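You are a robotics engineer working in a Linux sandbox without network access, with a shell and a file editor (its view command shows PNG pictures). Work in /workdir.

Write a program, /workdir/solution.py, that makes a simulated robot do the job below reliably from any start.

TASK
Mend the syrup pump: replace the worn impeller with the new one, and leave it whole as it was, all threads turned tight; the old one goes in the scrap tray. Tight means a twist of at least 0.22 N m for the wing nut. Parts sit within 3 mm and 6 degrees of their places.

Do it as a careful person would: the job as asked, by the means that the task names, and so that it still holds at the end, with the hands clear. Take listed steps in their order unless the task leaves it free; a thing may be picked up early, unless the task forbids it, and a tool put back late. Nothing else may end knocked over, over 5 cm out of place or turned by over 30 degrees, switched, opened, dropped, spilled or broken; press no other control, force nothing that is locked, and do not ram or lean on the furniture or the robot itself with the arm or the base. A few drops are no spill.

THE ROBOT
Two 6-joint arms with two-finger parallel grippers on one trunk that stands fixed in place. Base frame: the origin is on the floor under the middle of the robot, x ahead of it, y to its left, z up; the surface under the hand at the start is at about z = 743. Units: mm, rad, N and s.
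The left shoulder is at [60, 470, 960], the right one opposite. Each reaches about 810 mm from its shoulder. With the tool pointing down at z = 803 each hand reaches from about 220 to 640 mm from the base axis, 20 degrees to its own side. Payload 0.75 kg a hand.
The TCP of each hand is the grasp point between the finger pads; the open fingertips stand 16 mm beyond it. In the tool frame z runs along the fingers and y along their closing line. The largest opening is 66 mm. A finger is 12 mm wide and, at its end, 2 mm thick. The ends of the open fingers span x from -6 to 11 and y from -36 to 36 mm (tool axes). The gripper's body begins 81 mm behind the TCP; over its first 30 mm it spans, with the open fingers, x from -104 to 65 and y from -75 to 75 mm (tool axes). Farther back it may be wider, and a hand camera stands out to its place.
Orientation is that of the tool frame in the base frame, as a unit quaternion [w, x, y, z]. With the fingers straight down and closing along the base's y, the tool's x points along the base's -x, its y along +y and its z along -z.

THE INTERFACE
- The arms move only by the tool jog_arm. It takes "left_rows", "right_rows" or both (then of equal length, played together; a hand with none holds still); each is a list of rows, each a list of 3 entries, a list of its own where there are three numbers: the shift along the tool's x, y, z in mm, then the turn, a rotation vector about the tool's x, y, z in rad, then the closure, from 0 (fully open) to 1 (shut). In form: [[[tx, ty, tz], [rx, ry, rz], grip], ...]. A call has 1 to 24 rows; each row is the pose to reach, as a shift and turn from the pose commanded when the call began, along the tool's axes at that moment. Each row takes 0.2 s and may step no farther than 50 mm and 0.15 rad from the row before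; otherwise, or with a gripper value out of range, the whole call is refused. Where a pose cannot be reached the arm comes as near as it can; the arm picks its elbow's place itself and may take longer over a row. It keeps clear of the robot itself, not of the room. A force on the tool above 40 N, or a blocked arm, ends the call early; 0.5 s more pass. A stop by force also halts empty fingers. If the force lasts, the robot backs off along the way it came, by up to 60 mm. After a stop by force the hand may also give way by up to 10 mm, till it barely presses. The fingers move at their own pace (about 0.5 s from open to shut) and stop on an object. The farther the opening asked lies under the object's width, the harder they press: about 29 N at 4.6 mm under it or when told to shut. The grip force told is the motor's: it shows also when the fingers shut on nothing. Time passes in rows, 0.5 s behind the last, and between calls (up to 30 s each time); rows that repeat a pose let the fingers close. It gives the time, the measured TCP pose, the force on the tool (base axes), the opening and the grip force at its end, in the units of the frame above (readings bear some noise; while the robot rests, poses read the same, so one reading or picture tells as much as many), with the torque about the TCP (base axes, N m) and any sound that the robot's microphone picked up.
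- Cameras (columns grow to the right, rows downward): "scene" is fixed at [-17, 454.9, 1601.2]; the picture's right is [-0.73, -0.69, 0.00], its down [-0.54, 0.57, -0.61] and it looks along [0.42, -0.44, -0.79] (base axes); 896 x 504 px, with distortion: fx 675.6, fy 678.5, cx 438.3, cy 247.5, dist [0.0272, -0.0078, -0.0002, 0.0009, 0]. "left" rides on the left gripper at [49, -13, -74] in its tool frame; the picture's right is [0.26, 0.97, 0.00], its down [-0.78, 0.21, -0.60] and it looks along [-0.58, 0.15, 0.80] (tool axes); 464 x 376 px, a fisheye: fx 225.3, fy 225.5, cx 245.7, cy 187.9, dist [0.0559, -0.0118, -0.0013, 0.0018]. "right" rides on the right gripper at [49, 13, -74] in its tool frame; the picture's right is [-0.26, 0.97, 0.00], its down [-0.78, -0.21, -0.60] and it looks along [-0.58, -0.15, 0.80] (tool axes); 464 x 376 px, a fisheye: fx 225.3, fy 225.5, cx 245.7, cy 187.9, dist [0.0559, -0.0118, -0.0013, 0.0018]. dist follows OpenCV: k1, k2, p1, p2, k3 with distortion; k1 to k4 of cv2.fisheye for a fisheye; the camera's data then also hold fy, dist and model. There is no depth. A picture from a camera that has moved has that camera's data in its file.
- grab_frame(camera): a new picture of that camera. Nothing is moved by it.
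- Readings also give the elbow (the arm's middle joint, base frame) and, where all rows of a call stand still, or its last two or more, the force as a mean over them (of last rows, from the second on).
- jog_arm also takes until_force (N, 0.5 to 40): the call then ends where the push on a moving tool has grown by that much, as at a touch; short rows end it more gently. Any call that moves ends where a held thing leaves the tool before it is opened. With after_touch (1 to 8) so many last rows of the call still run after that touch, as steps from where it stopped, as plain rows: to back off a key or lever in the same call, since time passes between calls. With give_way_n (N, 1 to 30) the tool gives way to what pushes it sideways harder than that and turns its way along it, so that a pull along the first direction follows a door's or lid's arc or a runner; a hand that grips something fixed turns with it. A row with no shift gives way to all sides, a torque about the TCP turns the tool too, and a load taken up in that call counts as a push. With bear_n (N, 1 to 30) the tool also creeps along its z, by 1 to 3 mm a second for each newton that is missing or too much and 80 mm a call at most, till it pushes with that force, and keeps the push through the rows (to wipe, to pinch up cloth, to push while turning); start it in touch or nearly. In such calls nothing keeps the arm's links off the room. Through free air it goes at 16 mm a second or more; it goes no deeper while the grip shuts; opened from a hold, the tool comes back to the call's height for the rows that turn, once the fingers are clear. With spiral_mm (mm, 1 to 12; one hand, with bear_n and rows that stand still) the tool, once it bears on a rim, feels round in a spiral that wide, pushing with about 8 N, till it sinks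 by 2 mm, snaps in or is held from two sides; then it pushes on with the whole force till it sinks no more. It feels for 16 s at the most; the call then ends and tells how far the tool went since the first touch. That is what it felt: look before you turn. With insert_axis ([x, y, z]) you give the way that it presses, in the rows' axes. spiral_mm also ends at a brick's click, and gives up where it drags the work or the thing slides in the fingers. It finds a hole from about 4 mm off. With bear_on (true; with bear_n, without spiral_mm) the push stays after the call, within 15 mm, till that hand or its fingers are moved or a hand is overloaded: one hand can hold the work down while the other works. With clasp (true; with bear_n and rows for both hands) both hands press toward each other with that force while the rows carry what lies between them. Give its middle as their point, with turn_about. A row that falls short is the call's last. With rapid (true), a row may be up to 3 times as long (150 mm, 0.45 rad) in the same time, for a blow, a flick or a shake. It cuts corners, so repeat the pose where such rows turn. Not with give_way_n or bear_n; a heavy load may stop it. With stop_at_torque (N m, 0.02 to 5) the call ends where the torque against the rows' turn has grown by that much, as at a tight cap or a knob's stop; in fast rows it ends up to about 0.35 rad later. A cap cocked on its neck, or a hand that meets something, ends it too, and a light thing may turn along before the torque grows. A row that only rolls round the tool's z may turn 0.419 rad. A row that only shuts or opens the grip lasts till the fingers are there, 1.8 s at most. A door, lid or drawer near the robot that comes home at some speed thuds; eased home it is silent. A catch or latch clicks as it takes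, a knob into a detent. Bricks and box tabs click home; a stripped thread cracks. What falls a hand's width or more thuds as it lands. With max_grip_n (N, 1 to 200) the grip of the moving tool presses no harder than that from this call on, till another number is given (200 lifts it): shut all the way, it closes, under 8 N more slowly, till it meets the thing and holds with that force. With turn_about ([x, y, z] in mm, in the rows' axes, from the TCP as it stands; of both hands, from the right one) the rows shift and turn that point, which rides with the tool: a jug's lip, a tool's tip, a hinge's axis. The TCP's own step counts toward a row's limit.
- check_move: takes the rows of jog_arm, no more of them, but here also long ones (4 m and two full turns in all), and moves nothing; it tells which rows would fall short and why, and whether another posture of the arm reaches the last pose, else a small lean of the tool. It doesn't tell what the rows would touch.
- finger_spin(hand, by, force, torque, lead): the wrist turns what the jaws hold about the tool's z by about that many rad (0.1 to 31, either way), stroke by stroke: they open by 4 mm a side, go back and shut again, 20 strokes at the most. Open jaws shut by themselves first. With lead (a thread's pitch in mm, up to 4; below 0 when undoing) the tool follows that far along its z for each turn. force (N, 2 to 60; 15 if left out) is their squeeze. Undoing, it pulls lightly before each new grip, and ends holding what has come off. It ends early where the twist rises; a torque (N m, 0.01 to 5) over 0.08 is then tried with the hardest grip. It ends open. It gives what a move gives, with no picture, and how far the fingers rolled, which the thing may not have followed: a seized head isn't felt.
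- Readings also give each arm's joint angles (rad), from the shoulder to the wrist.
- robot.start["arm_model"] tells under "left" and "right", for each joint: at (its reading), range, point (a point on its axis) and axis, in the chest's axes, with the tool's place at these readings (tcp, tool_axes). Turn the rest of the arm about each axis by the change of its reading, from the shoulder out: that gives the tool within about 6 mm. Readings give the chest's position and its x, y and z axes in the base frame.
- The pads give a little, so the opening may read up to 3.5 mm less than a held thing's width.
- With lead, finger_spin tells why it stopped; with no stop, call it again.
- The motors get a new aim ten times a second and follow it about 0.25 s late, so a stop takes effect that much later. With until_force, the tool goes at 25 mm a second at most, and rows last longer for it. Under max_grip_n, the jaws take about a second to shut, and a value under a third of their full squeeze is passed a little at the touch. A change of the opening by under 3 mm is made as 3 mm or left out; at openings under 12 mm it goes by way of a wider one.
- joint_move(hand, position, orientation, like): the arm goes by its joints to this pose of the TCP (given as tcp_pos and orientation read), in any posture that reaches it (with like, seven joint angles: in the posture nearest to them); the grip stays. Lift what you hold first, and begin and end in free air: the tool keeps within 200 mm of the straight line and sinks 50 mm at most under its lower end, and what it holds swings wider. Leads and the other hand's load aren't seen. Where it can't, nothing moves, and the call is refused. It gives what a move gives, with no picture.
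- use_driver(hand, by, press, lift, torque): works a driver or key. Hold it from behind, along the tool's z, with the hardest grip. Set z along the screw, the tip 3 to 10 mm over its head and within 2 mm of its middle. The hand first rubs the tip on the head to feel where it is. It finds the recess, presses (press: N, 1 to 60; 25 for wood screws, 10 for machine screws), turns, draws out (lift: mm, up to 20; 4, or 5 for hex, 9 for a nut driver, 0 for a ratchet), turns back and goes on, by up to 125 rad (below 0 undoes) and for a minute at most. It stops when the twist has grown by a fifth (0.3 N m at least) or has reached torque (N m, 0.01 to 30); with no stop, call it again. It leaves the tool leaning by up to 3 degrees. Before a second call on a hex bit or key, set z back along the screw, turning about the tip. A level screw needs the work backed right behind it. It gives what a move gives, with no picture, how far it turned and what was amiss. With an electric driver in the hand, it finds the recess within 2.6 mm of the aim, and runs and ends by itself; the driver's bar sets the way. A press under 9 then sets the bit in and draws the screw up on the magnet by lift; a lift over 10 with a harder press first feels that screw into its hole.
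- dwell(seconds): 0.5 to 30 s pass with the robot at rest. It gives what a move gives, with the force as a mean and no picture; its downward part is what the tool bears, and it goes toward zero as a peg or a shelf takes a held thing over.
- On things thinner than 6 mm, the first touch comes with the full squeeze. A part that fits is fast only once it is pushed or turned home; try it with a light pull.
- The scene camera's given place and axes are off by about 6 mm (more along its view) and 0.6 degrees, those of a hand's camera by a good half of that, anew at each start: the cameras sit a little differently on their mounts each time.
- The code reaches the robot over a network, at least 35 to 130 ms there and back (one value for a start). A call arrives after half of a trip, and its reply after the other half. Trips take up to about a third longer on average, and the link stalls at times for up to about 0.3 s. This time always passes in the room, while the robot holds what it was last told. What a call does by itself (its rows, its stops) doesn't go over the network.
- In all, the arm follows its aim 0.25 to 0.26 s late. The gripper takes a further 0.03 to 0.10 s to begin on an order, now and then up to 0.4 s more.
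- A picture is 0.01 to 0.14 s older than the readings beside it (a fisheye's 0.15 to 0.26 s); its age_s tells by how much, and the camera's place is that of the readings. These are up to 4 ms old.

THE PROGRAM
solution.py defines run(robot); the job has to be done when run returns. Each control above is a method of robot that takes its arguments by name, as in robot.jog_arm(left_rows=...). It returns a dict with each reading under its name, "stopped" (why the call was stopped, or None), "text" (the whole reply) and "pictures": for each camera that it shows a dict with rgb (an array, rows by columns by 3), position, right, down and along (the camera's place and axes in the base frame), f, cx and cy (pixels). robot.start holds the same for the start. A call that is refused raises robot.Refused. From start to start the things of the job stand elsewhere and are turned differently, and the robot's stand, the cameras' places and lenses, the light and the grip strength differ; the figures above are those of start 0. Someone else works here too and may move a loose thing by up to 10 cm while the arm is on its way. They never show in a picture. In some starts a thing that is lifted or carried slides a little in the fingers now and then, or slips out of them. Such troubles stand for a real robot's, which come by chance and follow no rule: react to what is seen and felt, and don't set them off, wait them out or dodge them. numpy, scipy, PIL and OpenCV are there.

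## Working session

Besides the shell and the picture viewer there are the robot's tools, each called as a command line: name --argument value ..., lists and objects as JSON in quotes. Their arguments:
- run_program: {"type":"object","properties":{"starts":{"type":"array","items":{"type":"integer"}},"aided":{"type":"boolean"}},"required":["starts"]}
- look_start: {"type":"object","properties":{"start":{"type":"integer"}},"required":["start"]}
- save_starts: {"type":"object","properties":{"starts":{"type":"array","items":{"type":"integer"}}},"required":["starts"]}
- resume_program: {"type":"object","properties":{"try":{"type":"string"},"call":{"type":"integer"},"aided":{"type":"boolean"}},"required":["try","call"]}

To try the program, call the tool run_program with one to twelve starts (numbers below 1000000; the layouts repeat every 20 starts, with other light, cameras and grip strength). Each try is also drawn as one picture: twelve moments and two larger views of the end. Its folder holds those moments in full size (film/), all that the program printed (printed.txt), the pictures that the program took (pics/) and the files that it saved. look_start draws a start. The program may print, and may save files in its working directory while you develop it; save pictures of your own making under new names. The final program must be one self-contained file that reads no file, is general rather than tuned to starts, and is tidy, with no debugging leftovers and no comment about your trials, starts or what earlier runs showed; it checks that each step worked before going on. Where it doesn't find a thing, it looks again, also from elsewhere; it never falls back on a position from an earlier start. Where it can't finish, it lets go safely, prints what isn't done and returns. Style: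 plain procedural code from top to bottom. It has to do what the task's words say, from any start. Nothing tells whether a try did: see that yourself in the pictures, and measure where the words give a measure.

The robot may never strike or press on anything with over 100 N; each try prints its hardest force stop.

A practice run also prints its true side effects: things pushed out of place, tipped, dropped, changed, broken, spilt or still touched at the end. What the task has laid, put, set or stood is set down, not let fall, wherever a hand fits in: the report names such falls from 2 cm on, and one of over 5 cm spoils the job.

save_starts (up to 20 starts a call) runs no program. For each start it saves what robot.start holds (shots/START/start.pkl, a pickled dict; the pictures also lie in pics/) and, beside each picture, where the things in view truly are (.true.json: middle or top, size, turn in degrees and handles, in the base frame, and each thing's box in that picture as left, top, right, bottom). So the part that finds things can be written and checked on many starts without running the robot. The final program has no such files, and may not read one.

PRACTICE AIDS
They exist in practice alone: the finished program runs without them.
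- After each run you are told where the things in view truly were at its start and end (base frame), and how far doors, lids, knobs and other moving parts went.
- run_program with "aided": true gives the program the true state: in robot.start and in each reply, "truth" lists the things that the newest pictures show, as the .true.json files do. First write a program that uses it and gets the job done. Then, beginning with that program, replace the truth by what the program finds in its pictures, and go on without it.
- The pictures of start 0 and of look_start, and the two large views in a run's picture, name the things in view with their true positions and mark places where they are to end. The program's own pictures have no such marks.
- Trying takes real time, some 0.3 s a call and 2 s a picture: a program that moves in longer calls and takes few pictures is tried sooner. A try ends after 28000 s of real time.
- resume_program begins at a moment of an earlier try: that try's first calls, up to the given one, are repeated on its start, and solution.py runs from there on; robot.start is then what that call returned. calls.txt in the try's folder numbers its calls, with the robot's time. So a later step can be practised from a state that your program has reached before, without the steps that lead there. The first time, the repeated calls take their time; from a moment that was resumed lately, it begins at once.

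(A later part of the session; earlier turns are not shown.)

```bash
cd /workdir && cat src/g_nuts.py src/h_job.py src/z_debug.py
```

```text
# ---------------------------------------------------------------- the wing nuts

def twist_of(arm):
    return to_polar(arm, arm.goal)[5]


def see_nut(job, view, nut):
    """Find the nut on its stud. Gives how far it stands above the cover, or None if it isn't there."""
    seat = job.pump @ nut.seat
    wings = grid([-16, -13, -10, 10, 13, 16], [0], [12, 20])
    poses = [seat @ shift(z=z) @ turn(z=a) for a in np.arange(0, np.pi, 0.1) for z in (0, 3, 6)]
    gold = sample(view.gold, np.array([project(view, apply(inv(view.camera) @ pose, wings)) for pose in poses])).mean(1)
    starts = [poses[k] for k in np.argsort(-gold)[[0, 2, 5, 9, 14, 20]]]
    pose, share, _ = max((fit_shape(view, NUT, start, [0.5, 0.5, 2, 0.005, 0.005, 0.12]) for start in starts),
                         key=lambda fit: fit[1])
    note("nut", gold.max(), share, to_six(inv(seat) @ pose))
    show(view, [(job.shape, job.pump), (NUT, pose)])
    if share < 0.35:
        return None
    nut.pose = pose
    return (inv(seat) @ pose)[2, 3]


def go_to_nut(job, arm, nut, way):
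    seat = job.pump @ nut.seat
    arm.width = 52
    travel(job, arm, shift(z=42) @ grip_pose(nut, seat, bearing(arm, seat[:3, 3]) + 1.4 * way))


def grip_nut(job, arm, nut, way):
    """From above the stud or round it, grip the nut's barrel with room to turn it this way. Gives its height."""
    for attempt in range(6):
        height = see_nut(job, anchor(job, arm), nut)
        if height is None:
            raise Failed("a wing nut isn't on its stud")
        ahead = bearing(arm, nut.pose[:3, 3])
        twist = heading_for(arm, nut, nut.pose, way * (TWIST + 0.3 - np.pi / 2)) - ahead + way * 0.3
        goal = shift(z=max(0, 2 - height)) @ grip_pose(nut, nut.pose, ahead + np.clip(twist, -TWIST, TWIST))
        swing = twist_of(arm) - to_polar(arm, goal)[5]
        far = norm(gap(arm.goal, goal)[:3]) > 12
        if abs(swing) > 0.3:
            roll(job, arm, swing)
        settle(job, arm, shift(z=6 * far) @ goal, 1.3 + far, 1.3 + far, 5)
        if far or abs(swing) > 1:
            continue
        if shut_on(job, arm, nut):
            return height
        set_opening(job, arm, 52)
    raise Failed("the fingers don't get hold of a wing nut")


def swing_back(job, arm, way):
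    """Let go of the nut and roll the wrist back to where its wings lie in line with the fingers again."""
    arm.width = 52
    room = TWIST - way * twist_of(arm)
    roll(job, arm, -way * room)


def undo_nut(job, arm, nut):
    """Turn a nut off its stud and lift it."""
    go_to_nut(job, arm, nut, -1)
    for stroke in range(20):
        height = grip_nut(job, arm, nut, -1)
        nut.held = inv(tool_pose(job, arm)) @ nut.pose
        swing = TWIST - twist_of(arm)
        roll(job, arm, -swing)
        note("rolled", swing, opening(job, arm), job.reading[arm.name + "_ft_force"], job.reading[arm.name + "_ft_torque"])
        if (height + swing / 6 > 6.3 or stroke > 9) and pull(job, arm, 4, 9):
            arm.load, nut.seated = nut, False
            move(job, arm, shift(z=30) @ arm.goal, step=10)
            return
        swing_back(job, arm, -1)
    raise Failed("a wing nut doesn't come off")


def take_off_nut(job, nut):
    arm = arm_at(job, nut)
    if nut.seated:
        undo_nut(job, arm, nut)
    if arm.load:
        put_aside(job, arm)


def start_nut(job, arm, nut):
    """Set a nut on its stud and turn it till a light pull shows that the thread has taken."""
    pick_up(job, arm, nut)
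    stud = job.pump @ nut.seat
    for attempt in range(4):
        yaw = bearing(arm, stud[:3, 3]) + TWIST - 0.1 + yaw_of(turn(y=np.pi) @ nut.held)
        goal = hover(job, arm, nut.seat @ turn(z=yaw - yaw_of(stud)), 11)
        slide(job, arm, shift(z=2) @ goal, 5)
        for k in range(4):
            roll(job, arm, (TWIST + twist_of(arm)) / (4 - k))
            note("start", gap(goal, tool_pose(job, arm))[:3], job.reading[arm.name + "_ft_force"], job.reading[arm.name + "_ft_torque"][2], opening(job, arm))
        if not pull(job, arm, 4, 9):
            arm.load, nut.seated = None, True
            return swing_back(job, arm, 1)
    raise Failed("a wing nut doesn't take its thread")


def turn_till_tight(job, arm):
    """Turn the gripped nut slowly, as far as the wrist goes. Gives whether it got tight."""
    while TWIST + twist_of(arm) > 0.2:
        try:
            roll(job, arm, min(0.9, TWIST + twist_of(arm)), 0.08, stop_at_torque=0.25)
            note("slow", job.reading[arm.name + "_ft_torque"], opening(job, arm), 1000*(joints_for(arm, arm.aim) - read_joints(job, arm))[5])
        except Stopped:
            for k in range(25):
                note("tight", job.reading[arm.name + "_ft_torque"], opening(job, arm), 1000*read_joints(job, arm)[5], 1000*(joints_for(arm, arm.aim) - read_joints(job, arm))[5])
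                if job.reading[arm.name + "_ft_torque"][2] > 0.45:
                    return True
                if TWIST + twist_of(arm) < 0:
                    break
                roll(job, arm, 0.025)
    return False


def put_on_nut(job, nut):
    arm = arm_at(job, nut)
    if nut.seated:
        go_to_nut(job, arm, nut, 1)
    else:
        start_nut(job, arm, nut)
    for stroke in range(20):
        height = grip_nut(job, arm, nut, 1)
        if height > 1.9:
            roll(job, arm, TWIST + twist_of(arm))
        elif turn_till_tight(job, arm):
            set_opening(job, arm, 52)
            see_nut(job, anchor(job, arm), nut)
            move(job, arm, shift(z=35) @ arm.goal, step=12)
            return
        swing_back(job, arm, 1)
    raise Failed("a wing nut doesn't get tight")


# ---------------------------------------------------------------- the cover and the impellers

def seen_on_seat(job, arm, part, starts=(np.eye(4),)):
    """How a part lies against its seat in the pump, or None if it doesn't show there."""
    seat = job.pump @ part.seat
    view = anchor(job, arm, [(part.shape, seat)] * (job.shape is OPEN_PUMP))
    seat = job.pump @ part.seat
    pose, share, _ = max((fit_shape(view, part.shape, seat @ start, [0.4, 0.4, 2, 0.01, 0.01, 0.05],
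                                    others=[(RIM, job.pump)], tries=3) for start in starts), key=lambda fit: fit[1])
    note("seat", part.name, share, to_six(inv(seat) @ pose))
    show(view, [(part.shape, pose), (RIM, job.pump)])
    return inv(seat) @ pose if share > 0.35 else None


def look_down_on_pump(job, arm):
    arm.width = 66
    place = job.pump @ shift(z=10)
    travel(job, arm, grip_pose(job.cover, place, bearing(arm, place[:3, 3]), lean_for(arm, job.cover, place, 0)))


def take_off_cover(job):
    arm = arm_at(job, job.cover)
    if job.cover.seated:
        pick_up(job, arm, job.cover, bearing(arm, job.pump[:3, 3]) - yaw_of(job.pump))
    job.shape = OPEN_PUMP
    if arm.load:
        put_aside(job, arm)


def see_worn_impeller(job):
    """Learn from the worn impeller how the shaft is turned."""
    arm = arm_at(job, job.worn)
    look_down_on_pump(job, arm)
    seen = seen_on_seat(job, arm, job.worn, [turn(z=yaw) for yaw in np.arange(-0.5, 0.51, 0.1)])
    if seen is None:
        raise Failed("the worn impeller doesn't show in the pump")
    job.worn.seat = job.new.seat = job.worn.seat @ turn(z=yaw_of(seen))


def scrap_worn_impeller(job):
    part = job.worn
    tray = find_tray(job)
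    if part.seated:
        part.pose = job.pump @ part.seat
    leans = [max(lean_for(arm, part, shift(*tray), 35), lean_for(arm, part, part.pose, 40)) for arm in job.arms]
    arm = next((arm for arm in job.arms if arm.load), job.arms[int(leans[1] < leans[0] + 0.05)])
    note("leans", leans)
    pick_up(job, arm, part, bearing(arm, part.pose[:3, 3]) - yaw_of(part.pose), min(leans))
    place = carry_over(job, arm, tray)
    again = tray_middle(job)
    if again is None or norm(again - tray) > 20:
        raise Failed("the scrap tray has moved")
    set_down(job, arm, shift(*(again - tray) / 2) @ place)


def put_in_impeller(job):
    arm, part = job.arms[1], job.new
    if part.seated:
        return
    pick_up(job, arm, part, bearing(arm, job.pump[:3, 3]) - yaw_of(job.pump @ part.seat),
            lean_for(arm, part, job.pump @ part.seat, 55))
    goal = hover(job, arm, part.seat, 31)
    if slide(job, arm, shift(z=19) @ goal, 7, 2, wiggles=10) > 2:
        raise Failed("the new impeller doesn't go onto the shaft")
    slide(job, arm, shift(z=10) @ goal, 18, 3)
    part.seated = True
    let_go(job, arm)


def press_impeller_home(job):
    """Push on the hub with the fingertips, and see that the impeller is down."""
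    arm, part = arm_at(job, job.new), job.new
    for attempt in range(4):
        look_down_on_pump(job, arm)
        seen = seen_on_seat(job, arm, part, [shift(z=z) for z in range(0, 25, 3)])
        if seen is None:
            raise Failed("the new impeller doesn't show in the pump")
        if attempt and seen[2, 3] < 1.5:
            return
        top = job.pump @ part.seat @ shift(z=12.5)
        goal = grip_pose(part, top, bearing(arm, top[:3, 3]), lean_for(arm, part, top, 30)) @ shift(-2)
        arm.width = 13
        settle(job, arm, shift(z=seen[2, 3] + 5) @ goal, 1.2, 2.0, 5)
        slide(job, arm, shift(z=-4) @ goal, 26 + 3 * attempt, 3)
        ease(job, arm)
    raise Failed("the new impeller doesn't go home")


def put_on_cover(job):
    arm, part = arm_at(job, job.cover), job.cover
    pick_up(job, arm, part, bearing(arm, job.pump[:3, 3]) - yaw_of(job.pump),
            lean_for(arm, part, job.pump @ part.seat, 42))
    goal = hover(job, arm, part.seat, 19)
    if slide(job, arm, shift(z=3) @ goal, 5, wiggles=12) > 0:
        raise Failed("the cover doesn't go over the studs")
    slide(job, arm, shift(z=-4) @ goal, 8, 2)
    part.seated = True
    let_go(job, arm)
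    look_down_on_pump(job, arm)
    seen = seen_on_seat(job, arm, part, [shift(z=z) for z in range(0, 17, 4)])
    if seen is None or seen[2, 3] > 1.5:
        raise Failed("the cover doesn't lie flat")
    job.shape = SHUT_PUMP


# ---------------------------------------------------------------- the job

def take_stock(job):
    """List the parts, chart the table and find the new impeller before anything is opened."""
    for part in job.parts:
        if part.seated:
            part.pose = job.pump @ part.seat
    job.new.pose = shift(*job.arms[1].shoulder[:2] + [325, 40], job.table)
    find_part(job, job.new)
    left = job.arms[0]
    if any(arm_at(job, nut) is left for nut in job.nuts):
        survey(job, left, left.shoulder[:2] + [325, -60])


def recover(job):
    """After a mishap, open the hands that carry nothing and lift them clear."""
    for arm in job.arms:
        if arm.parked:
            continue
        ease(job, arm)
        part = arm.load
        if part and (part.seated or opening(job, arm) < 2):
            part.pose, arm.load = tool_pose(job, arm) @ part.held, None
        if not arm.load:
            set_opening(job, arm, 56)
        move(job, arm, raised(arm, arm.goal, min(arm.goal[2, 3] + 45, job.pump[2, 3] + 95)), step=8)


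def persist(job, step, arguments):
    """Do a step, trying anew after each mishap. Gives what keeps it from being done, or None."""
    trouble = None
    for attempt in range(5):
        try:
            if trouble:
                recover(job)
            step(job, *arguments)
            return None
        except (Failed, job.robot.Refused) as error:
            trouble = str(error)
            note("TROUBLE", step.__name__, trouble)
    return trouble


def list_steps(job):
    left, right = job.arms
    return [("calibrate the right arm", calibrate, right),
            ("calibrate the left arm", calibrate, left),
            ("find the new impeller", take_stock),
            *[("take off wing nut %d" % k, take_off_nut, nut) for k, nut in enumerate(job.nuts, 1)],
            ("take off the cover", take_off_cover),
            ("find the worn impeller", see_worn_impeller),
            ("put the worn impeller in the scrap tray", scrap_worn_impeller),
            ("put the new impeller on the shaft", put_in_impeller),
            ("press the new impeller home", press_impeller_home),
            ("put the cover on", put_on_cover),
            *[("turn wing nut %d tight" % k, put_on_nut, nut) for k, nut in enumerate(job.nuts, 1)]]


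def work(job, first=0):
    steps = list_steps(job)
    for k, (name, step, *arguments) in list(enumerate(steps))[first:]:
        checkpoint(job, "%d %s" % (k, name))
        trouble = persist(job, step, arguments)
        if trouble:
            print("Gave up: %s. Not done: %s." % (trouble, "; ".join(rest[0] for rest in steps[k:])))
            break
    for arm in job.arms:
        park(job, arm)


def run(robot):
    job = start_job(robot)
    job.nuts = [make_part("wing nut", NUT, 7.5, 14.6, np.pi, stud, 8) for stud in STUDS]
    job.cover = make_part("cover", COVER, 20, 34, 2 * np.pi / 3, COVER_SEAT, 16)
    job.worn = make_part("worn impeller", IMPELLER, 37.5, 21, np.pi / 3, shift(z=-36), 28)
    job.new = make_part("new impeller", IMPELLER, 37.5, 21, np.pi / 3, None, 28)
    job.parts = [*job.nuts, job.cover, job.worn, job.new]
    work(job)


def note(*a):
    pass


def show(*a, **k):
    pass


def checkpoint(*a):
    pass
```

```bash
cd /workdir && cat src/f_work.py src/e_calibrate.py
```

```text
# ---------------------------------------------------------------- handling parts

def rigid(pose):
    return sized(pose, 1 / norm(pose[:3, 0]))


def make_part(name, shape, hold, girth, period, seat=None, depth=0.0):
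    """A part that is gripped at height hold, where it is girth wide, and that looks the same every period.

    seat is its place in the pump's frame, into which it slides by depth; pose is where it was last seen.
    """
    return SimpleNamespace(name=name, shape=shape, hold=hold, girth=girth, period=period, seat=seat, depth=depth,
                           radius=norm(shape.edges[:, :2]).max(), seated=seat is not None, pose=None, held=None)


def arm_at(job, part):
    """The arm that works at a part's seat: the right one, if it gets there with its fingers upright."""
    point = (job.pump @ part.seat)[:3, 3]
    left, right = job.arms
    return right if stretch(right, point) < max(545, stretch(left, point)) else left


def see_part(job, view, part):
    """Update a part's pose from a close view. Gives whether it is still about there."""
    if part.seated:
        part.pose = job.pump @ part.seat
        return True
    tilt = 0.004 if tilt_of(rigid(part.pose)) < 0.06 else 0.04
    start = part.pose if tilt > 0.01 else sized(standing([*part.pose[:3, 3], yaw_of(part.pose)]), job.scale)
    pose, share, _ = fit_shape(view, part.shape, start, [2.5, 2.5, 3, tilt, tilt, 0.08], (8, 6, 4, 3, 2), tries=16)
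    note("see", part.name, share, to_six(inv(part.pose) @ pose))
    show(view, [(part.shape, pose)])
    if share > 0.42:
        part.pose = pose
    return share > 0.42


def spot_part(job, view, part):
    """Search a view from high above for a loose part. Gives its likely poses with their shares."""
    sign = {"wing nut": view.gold, "worn impeller": view.brown * (1 - bare(view)),
            "new impeller": (1 - view.brown) * (1 - bare(view)), "cover": cv2.dilate(1 - bare(view), np.ones((25, 25)))}
    points = CELLS[norm(CELLS - view.camera[:2, 3]) < 230]
    points = np.c_[points, np.full(len(points), job.table + 4)]
    tops = points + part.hold * UP
    keep = sample(cv2.blur(sign[part.name], (9, 9)), project(view, apply(inv(view.camera), tops))[:, None])[:, 0] > 0.3
    keep &= ~hidden(view, tops, [(job.shape, job.pump)])
    for other in job.parts:
        if other is not part and other.pose is not None and not other.seated:
            keep &= norm(points[:, :2] - other.pose[:2, 3]) > 20
    points, found = points[keep], []
    poses = [sized(turn(z=yaw), job.scale) for yaw in np.linspace(0, part.period, 16, endpoint=False)]
    edges = outline(SimpleNamespace(**{**vars(view), "camera": pointing([0, 0, 300], 0.0), "blockers": []}),
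                    part.shape, np.eye(4))
    edges, places = edges[abs(edges[:, 5]) < 0.7], to_poses(np.c_[points, 0 * points])
    merit = np.array([edge_merit(view, edges, places @ pose, 0.8) for pose in poses]) if keep.any() else np.zeros(1)
    while len(found) < 4 and merit.max() > 0.1:
        k, j = np.unravel_index(merit.argmax(), merit.shape)
        note("merit", merit.max(), points[j])
        merit[:, norm(points - points[j]) < 8] = 0
        tilt = 0.12 if part.shape is IMPELLER else 0.02
        found.append(fit_shape(view, part.shape, shift(*points[j]) @ poses[k], [2, 2, 3, tilt, tilt, 0.08], tries=10)[:2])
    return found


def stations(job, near):
    """Places from which to survey the table, the nearest first, each with its arm."""
    places = [near[:2] + step for step in ([0, 0], [0, -200], [0, 200], [110, 0], [-110, 0], [0, -400], [0, 400])]
    return [(job.arms[int(y < 0)], [np.clip(x, 340, 480), y]) for x, y in places if abs(y) < 820]


def find_part(job, part):
    """Search the table for a loose part, outward from where it was last."""
    for arm, middle in stations(job, part.pose[:3, 3]):
        found = [fit for view in survey(job, arm, middle) for fit in spot_part(job, view, part)]
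        pose, share = max(found, key=lambda fit: fit[1], default=(None, 0))
        note("find", part.name, [(f[0][:3, 3].round(), round(f[1], 2)) for f in found])
        if share > 0.5:
            turned = yaw_of(pose) - yaw_of(part.pose)
            part.pose = pose @ turn(z=wrap(turned, part.period) - turned)
            return
    raise Failed("the %s is nowhere to be seen" % part.name)


def tray_middle(job):
    """The middle of the scrap tray's floor on the map, or None."""
    room = clearance(cv2.morphologyEx(job.ground[..., 2], cv2.MORPH_CLOSE, np.ones((7, 7))) > 0.25)
    note("tray", room.max(), CELLS[room > room.max() - 12].mean(0))
    return np.r_[CELLS[room > room.max() - 12].mean(0), job.table + 4] if room.max() > 42 else None


def find_tray(job):
    for arm, middle in stations(job, job.pump[:2, 3] + [90, 280]):
        survey(job, arm, middle)
        if tray_middle(job) is not None:
            return tray_middle(job)
    raise Failed("the scrap tray is nowhere to be seen")


def grip_pose(part, pose, heading, lean=0.0):
    """The tool pose that grips a part at this pose, the fingers leaning out toward the heading."""
    return (rigid(pose @ shift(z=part.hold)) @ turn(z=heading - yaw_of(pose)) @ turn(y=np.pi - lean)
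            @ shift(-1.0, 0, -10))


def heading_for(arm, part, pose, twist=0.0):
    """The heading in line with the part that comes nearest to this twist of the wrist."""
    wanted = bearing(arm, pose[:3, 3]) + twist
    return wanted + wrap(yaw_of(pose) - wanted, part.period)


def chart(job, view):
    """Enter in the map of the table how bare, blue and red it looks below this view."""
    height = view.camera[2, 3] - job.table
    points = np.dstack([CELLS, np.full(CELLS.shape[:2], job.table + 4)])
    shown = norm(CELLS - view.camera[:2, 3]) < 1.3 * height
    shown[shown] = ~hidden(view, points[shown], [(job.shape, job.pump), *carried(view)])
    shown = clearance(shown) > CELL + 0.035 * height
    pixels = project(view, apply(inv(view.camera), points[shown]))
    job.ground[shown] = sample(np.dstack([bare(view), view.blue, view.red]), pixels[:, None])[:, 0]


def survey(job, arm, middle):
    """Views of the table round a point, from high above."""
    views = []
    for back in (70, -20):
        travel(job, arm, pointing([max(middle[0] - back, 290), middle[1], job.table + 250], 0.0))
        views.append(look(job, arm))
        chart(job, views[-1])
    return views


def room_for(job, part):
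    """For each cell of the map, how far a part that stood there would be from anything else."""
    room = clearance(job.ground[..., 0] > 0.5)
    for other in job.parts:
        if other is not part and not other.seated:
            room = np.minimum(room, norm(CELLS - other.pose[:2, 3]) - other.radius * job.scale)
    return room - part.radius * job.scale


def free_spot(job, arm, part):
    """A bare place for a part in easy reach: the cover shows best on the board, the rest on the table."""
    room = room_for(job, part)
    board = cv2.blur(job.ground[..., 1], (7, 7)) > 0.5
    from_pump, from_arm = norm(CELLS - job.pump[:2, 3]), norm(CELLS - arm.shoulder[:2])
    fit = (room > 6) & (from_pump > 200) & (abs(from_arm - 390) < 110) & (abs(CELLS[..., 0] - 385) < 75)
    if not fit.any():
        raise Failed("there is no room to put down the " + part.name)
    cost = (0.3 * from_pump + 0.5 * abs(CELLS[..., 0] - 385) + 8 * np.maximum(35 - room, 0)
            + 150 * (board != (part.shape is COVER)))
    cell = np.unravel_index(np.where(fit, cost, np.inf).argmin(), cost.shape)
    return np.r_[CELLS[cell], job.table + 8 * board[cell]]


def lean_for(arm, part, pose, rise):
    """The least lean of the fingers with which the arm gets to a part at this pose and this much above it."""
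    for lean in np.arange(0, 0.66, 0.02):
        if overreach(arm, shift(z=rise) @ grip_pose(part, pose, bearing(arm, pose[:3, 3]), lean)) < 0:
            return lean
    return np.inf


def shut_on(job, arm, part):
    """Shut the fingers. Gives whether they hold the part where they should."""
    width = set_opening(job, arm, 0)
    note("shut", part.name, width, job.reading[arm.name + "_finger_force"])
    return 0.68 * part.girth < width < part.girth * job.scale + 2.5


def see_held(job, arm, view):
    """Measure how the load sits in the fingers. Gives whether it shows there."""
    part, pinch, fits = arm.load, shift(z=10), []
    centred = shift(y=-apply(part.held, [0, 0, part.hold])[1]) @ part.held
    for swings in ([0], [-0.24, -0.16, -0.08, 0.08, 0.16, 0.24]):
        slips = to_poses(grid(np.arange(-4, 4.1), [0], np.arange(-6, 12.1, 1.5), [0], swings,
                              np.arange(-7, 8) * 1.4 / part.radius))
        fits.append(search_shape(view, part.shape, view.tool @ pinch @ slips @ inv(pinch) @ centred,
                                 [1, 0.7, 1.5, 0.02, 0.02, 0.05]))
        pose, share = max(fits, key=lambda fit: fit[1])
        if share > 0.45:
            break
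    note("held", share, to_six(inv(view.tool @ part.held) @ pose))
    show(view, [(part.shape, pose), (job.shape, job.pump)])
    if share > 0.35:
        part.held = inv(view.tool) @ pose
    return share > 0.35


def pull(job, arm, rise, *forces, wiggles=0):
    """Pull on what is gripped, with these forces in turn. Gives whether it came up."""
    goal = shift(z=rise - gap(tool_pose(job, arm), arm.goal)[2]) @ arm.goal
    came = any(slide(job, arm, goal, force, 3, wiggles) == 0 for force in forces)
    ease(job, arm)
    return came


def pick_up(job, arm, part, aside=0.0, lean=0.0):
    """Grip a part, with the hand turned this far aside from it, and lift it clear."""
    if arm.load is part:
        return
    for attempt in range(5):
        arm.width = part.girth + 26
        ahead = bearing(arm, part.pose[:3, 3])
        heading = ahead + wrap(yaw_of(part.pose) + aside - ahead, 2 * np.pi if part.shape is COVER else part.period)
        slant = max(lean, lean_for(arm, part, part.pose, 12 + part.depth * part.seated))
        if slant > 1:
            raise Failed("the %s is out of reach" % part.name)
        grip = inv(part.pose) @ grip_pose(part, part.pose, heading, slant)
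        travel(job, arm, shift(z=50) @ part.pose @ grip)
        for above, near in ((8, 2.0), (0, 1.1)):
            if not see_part(job, (anchor if part.seated else look)(job, arm), part):
                find_part(job, part)
                break
            settle(job, arm, shift(z=above) @ part.pose @ grip, near, 1.3 * near, 5)
        else:
            if shut_on(job, arm, part):
                arm.load, part.held = part, inv(grip)
                if part.seated and not pull(job, arm, part.depth + 3, 11, 17, 25, wiggles=6):
                    raise Failed("the %s doesn't come out" % part.name)
                part.seated = False
                move(job, arm, raised(arm, arm.goal, arm.goal[2, 3] + 30), step=12)
                return
            set_opening(job, arm, part.girth + 26)
    raise Failed("the fingers don't get hold of the " + part.name)


def let_go(job, arm):
    ease(job, arm)
    part = arm.load
    part.pose, arm.load = tool_pose(job, arm) @ part.held, None
    set_opening(job, arm, part.girth + 18)
    move(job, arm, raised(arm, arm.goal, arm.goal[2, 3] + 35), step=12)


def hover(job, arm, seat, above):
    """Bring the load exactly over its seat in the pump. Gives the tool's pose with the load seated."""
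    part = arm.load
    travel(job, arm, job.pump @ shift(z=above + 22) @ seat @ inv(part.held))
    for extra, near in ((4, 1.0), (0, 0.6)):
        see_held(job, arm, anchor(job, arm))
        settle(job, arm, job.pump @ shift(z=above + extra) @ seat @ inv(part.held), near, 1.3, 5)
    return job.pump @ seat @ inv(part.held)


def carry_over(job, arm, spot):
    """Hold the load over a spot and chart what lies round it. Gives the load's pose on the spot."""
    part = arm.load
    place = sized(standing([*spot, bearing(arm, spot) + yaw_of(turn(y=np.pi) @ part.held)]), job.scale)
    travel(job, arm, shift(z=60) @ place @ inv(part.held))
    view = look(job, arm)
    see_held(job, arm, view)
    chart(job, view)
    return place


def set_down(job, arm, place):
    """Lower the load at a place till it stands, and let go."""
    goal = place @ inv(arm.load.held)
    move(job, arm, raised(arm, shift(z=28) @ goal, 0), rest=1)
    settle(job, arm, shift(z=8) @ goal, 2.5, 2.5, 4)
    if slide(job, arm, shift(z=-18) @ goal, 6, 2) == 0:
        raise Failed("nothing bears the " + arm.load.name)
    let_go(job, arm)


def put_aside(job, arm):
    """Stand the load on a free spot."""
    for attempt in range(4):
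        spot = free_spot(job, arm, arm.load)
        place = carry_over(job, arm, spot)
        note("aside", spot, room_for(job, arm.load)[norm(CELLS - spot[:2]) < CELL].min())
        if room_for(job, arm.load)[norm(CELLS - spot[:2]) < CELL].min() > 2:
            return set_down(job, arm, place)
    raise Failed("there is no room to put down the " + arm.load.name)


# ---------------------------------------------------------------- looking and calibrating

def finger_poses(width):
    return [np.diag([1.0, side, 1.0, 1.0]) @ shift(y=width / 2) for side in (1, -1)]


def look(job, arm):
    """A new view from the arm's camera, placed where that camera truly is."""
    picture = call(job, "grab_frame", camera=arm.name)["pictures"][arm.name]
    view = make_view(picture, arm.cast)
    view.arm, view.joints, view.width = arm, read_joints(job, arm), opening(job, arm)
    view.read = view.camera @ inv(arm.given_mount)
    place_view(view)
    return view


def place_view(view):
    arm = view.arm
    view.tool = joint_error(arm, view.joints, arm.offsets) @ view.read
    view.camera = view.tool @ arm.mount
    view.blockers = [(FINGER_BULK, view.tool @ pose) for pose in finger_poses(view.width - 1)]


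def carried(view):
    """What the hand holds, as a list of bodies that hide part of the view."""
    load = view.arm.load
    return [(load.shape, view.tool @ load.held)] if load else []


def calibrate_mount(job, arm):
    """Find how the camera sits on the hand, from the outline of the fingers."""
    spread = np.array([3, 3, 4, 0.005, 0.005, 0.005])
    random = np.random.default_rng(0)
    total, weighted, good = np.diag(spread ** -2.0), np.zeros(6), 0
    for width in (30, 66, 40, 55, 20, 66):
        set_opening(job, arm, width)
        view = look(job, arm)
        view.camera, view.blockers = arm.given_mount, []
        sights = []
        for pose in finger_poses(view.width):
            edges = outline(view, FINGER, pose)
            tip = edges[:, 2] > 15
            edges = edges[(edges[:, 2] > -22) & (tip | ((edges[:, 0] > 0) == (abs(edges[:, 4]) > 0.2)))]
            sights.append((edges, lambda x, pose=pose: view.camera @ to_pose(x) @ inv(view.camera) @ pose))
        x, share, info = max((fit_outline(view, sights, spread, (20, 12, 8, 4, 2, 2), random.normal(0, spread), 0.5)
                              for _ in range(15)), key=lambda fit: fit[1])
        note("mount", arm.name, x, share)
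        if share > 0.55:
            total, weighted, good = total + info, weighted + (info + np.diag(spread ** -2.0)) @ x, good + 1
        if good == 2:
            arm.mount = arm.given_mount @ inv(to_pose(np.linalg.solve(total, weighted)))
            return
    raise Failed("the %s camera doesn't show its fingers" % arm.name)


def adjust(job):
    """Solve for the pump's pose and scale and the arms' joint offsets over all sightings."""
    spread = np.radians([1.5, 0.5, 0.5, 3, 3, 3])
    slack = np.diag([0.5, 0.5, 0.5, 0.003, 0.003, 0.003]) ** 2
    roots = [np.linalg.cholesky(inv(inv(v.info + np.eye(6) * 1e-3) + slack)).T for v in job.sightings]

    def misses(x):
        found = [x[5:11] / spread, x[11:] / spread, [(x[4] - 1) / 0.04]]
        for view, root in zip(job.sightings, roots):
            offsets = x[5:11] if view.arm is job.arms[0] else x[11:]
            camera = joint_error(view.arm, view.joints, offsets) @ view.read @ view.arm.mount
            seen = view.pump.copy()
            seen[:3, 3] *= x[4]
            found.append(root @ to_six(inv(standing(x)) @ camera @ seen))
        return np.concatenate(found)

    start = np.r_[job.pump[:3, 3], yaw_of(job.pump), job.scale, job.arms[0].offsets, job.arms[1].offsets]
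    x = least_squares(misses, start, loss="soft_l1", x_scale=np.r_[5, 5, 5, [0.02] * 14], max_nfev=25).x
    job.scale, job.pump = x[4], sized(standing(x), x[4])
    for arm, offsets in zip(job.arms, (x[5:11], x[11:])):
        arm.offsets = arm.calibration = offsets
    job.table = x[2] + TABLE_Z * x[4]


def sight_pump(job, arm, rough):
    """Look at the shut pump and add what is seen to the calibration."""
    view = look(job, arm)
    guess = job.pump
    if rough:
        near = np.arange(-48, 49, 4)
        places = grid(near, near, [-24, -12, 0, 12, 24], np.arange(-0.2, 0.21, 0.05)) + np.r_[guess[:3, 3], yaw_of(guess)]
        guess = sized(standing(places[pump_merit(view, places, job.scale).argmax()]), job.scale)
    spread = np.array([2, 2, 6, 0.05, 0.05, 0.03]) if rough else np.array([3, 3, 3, 0.015, 0.015, 0.015])
    pose, share, view.info = fit_shape(view, SHUT_PUMP, guess, spread, (8, 6, 4, 3, 2), tries=30 if rough else 10)
    note("sight", arm.name, share, to_six(inv(job.pump) @ pose))
    show(view, [(SHUT_PUMP, pose)])
    if share < 0.38:
        return False
    view.pump = sized(inv(view.camera) @ pose, 1 / job.scale)
    view.pump[:3, 3] /= job.scale
    job.sightings.append(view)
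    adjust(job)
    if arm.cast is None:
        arm.cast = grey_of(view, pose)
    return True


def grey_of(view, pump):
    """The camera's colour cast, from the bare metal of the cover."""
    pixels = project(view, apply(inv(view.camera) @ pump, lathe([(30, 0), (36, 0), (8, 24)])))
    level = np.log(sample(view.rgb, pixels[None])[0] + 12)
    level = level[level.max(1) <= max(np.log(250), np.percentile(level.max(1), 20))]
    return np.median(level - level[:, 1:2], axis=0)


def viewpoint(arm, point, height, back, twist=0.0):
    """A tool pose above a point and short of it, from which the hand camera sees it."""
    heading = bearing(arm, point) + twist
    way = np.array([np.cos(heading), np.sin(heading), 0])
    stand = raised(arm, pointing(point - back * way, heading), point[2] + height)[:3, 3]
    ahead = point - stand + 30 * way
    return pointing(stand, np.arctan2(ahead[1], ahead[0]))


def measure_drag(job, arm):
    """Work shoulder and elbow up and down to see how far their commands must lead them."""
    angles, nudge, leads = joints_for(arm, arm.aim), np.array([0, 0.01, 0.005, 0, 0, 0]), []
    for steps in ((-2, -4, -5, -6, -7, -7, -7), (-5, -3, -2, -1, 0, 0, 0)):
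        jog(job, arm, [forward(arm, angles + k * nudge)[0] for k in steps])
        leads.append(angles + steps[-1] * nudge - read_joints(job, arm))
    arm.drag = np.clip((leads[1] - leads[0]) * [0, 0.4, 0.25, 0, 0, 0], 0, 0.025) / stretch(arm, arm.aim[:3, 3])
    note("drag", arm.name, 1000 * leads[0], 1000 * leads[1])


def calibrate(job, arm):
    """Circle the shut pump to learn where it stands and how the arm's readings are off."""
    travel(job, arm, viewpoint(arm, job.pump[:3, 3], 130, 40))
    measure_drag(job, arm)
    calibrate_mount(job, arm)
    seen = sight_pump(job, arm, True)
    for height, back, twist in ((100, 30, 1.2), (65, 20, 0.5), (60, 110, 0), (100, 30, -1.2), (65, 20, -0.4),
                                (150, 0, 0), (90, 60, 0.8), (90, 60, -0.8)):
        move(job, arm, viewpoint(arm, job.pump[:3, 3], height if seen else 140, back, twist), rest=3)
        seen += sight_pump(job, arm, seen < 2)
        if seen == 6:
            break
    if seen < 4:
        raise Failed("the %s camera doesn't find the pump" % arm.name)


def anchor(job, arm, others=()):
    """Look at the pump and let the play in the arm's joints, or a slide of the pump, explain what is seen."""
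    view = look(job, arm)
    random = np.random.default_rng(0)
    others = [*others, *carried(view)]

    def slid(x):
        return job.pump @ standing([x[6], x[7], 0, x[8]])

    def pump_at(x):
        camera = joint_error(arm, view.joints, arm.calibration + x[:6]) @ view.read @ arm.mount
        return view.camera @ inv(camera) @ slid(x)

    start, best = np.r_[arm.offsets - arm.calibration, 0, 0, 0], 0.0
    for loose, tries in ((0.05, 5), (3.0, 20)):
        if loose > 1:
            near = np.arange(-30, 31, 1.5)
            places = job.pump @ to_poses(grid(near, near, [0], [0], [0], np.arange(-0.3, 0.31, 0.025)))
            pose, share = search_shape(view, job.shape, places, [1, 1, 1, 0.005, 0.005, 0.015], others)
            if share > max(best + 0.1, 0.42):
                job.pump = sized(standing([*pose[:2, 3], job.pump[2, 3], yaw_of(pose)]), job.scale)
        sights = [(outline(view, job.shape, job.pump, others), pump_at)]
        spread = np.array([0.003, 0.003, 0.004, 0.008, 0.008, 0.025, loose, loose, loose / 100])
        starts = [start + random.normal(0, spread) * (k > 0) for k in range(tries)]
        x, share, _ = max((fit_outline(view, sights, spread, (6, 4, 3, 2, 1.5), s) for s in starts),
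                          key=lambda fit: fit[1])
        note("anchor", share, (1000 * x[:6]).round(), x[6:])
        best = max(best, share)
        if share > 0.42:
            job.pump, arm.offsets = slid(x), arm.calibration + x[:6]
            before = view.tool
            place_view(view)
            arm.goal = view.tool @ inv(before) @ arm.goal
            return view
    show(view, [(job.shape, job.pump)])
    if best < 0.3:
        raise Failed("the pump doesn't show where it stood")
    return view


def start_job(robot):
    job = SimpleNamespace(robot=robot, reading=robot.start, sightings=[], scale=1.0, shape=SHUT_PUMP,
                          ground=np.zeros((*CELLS.shape[:2], 3), np.float32))
    job.arms = [make_arm(job, name) for name in SIDE]
    places = grid(np.arange(180, 600, 8), np.arange(-450, 450, 8), [845], np.arange(0, 6.28, 0.14))
    merit = sum(pump_merit(make_view(p), places) for p in robot.start["pictures"].values())
    job.pump = standing(places[merit.argmax()])
    return job
```

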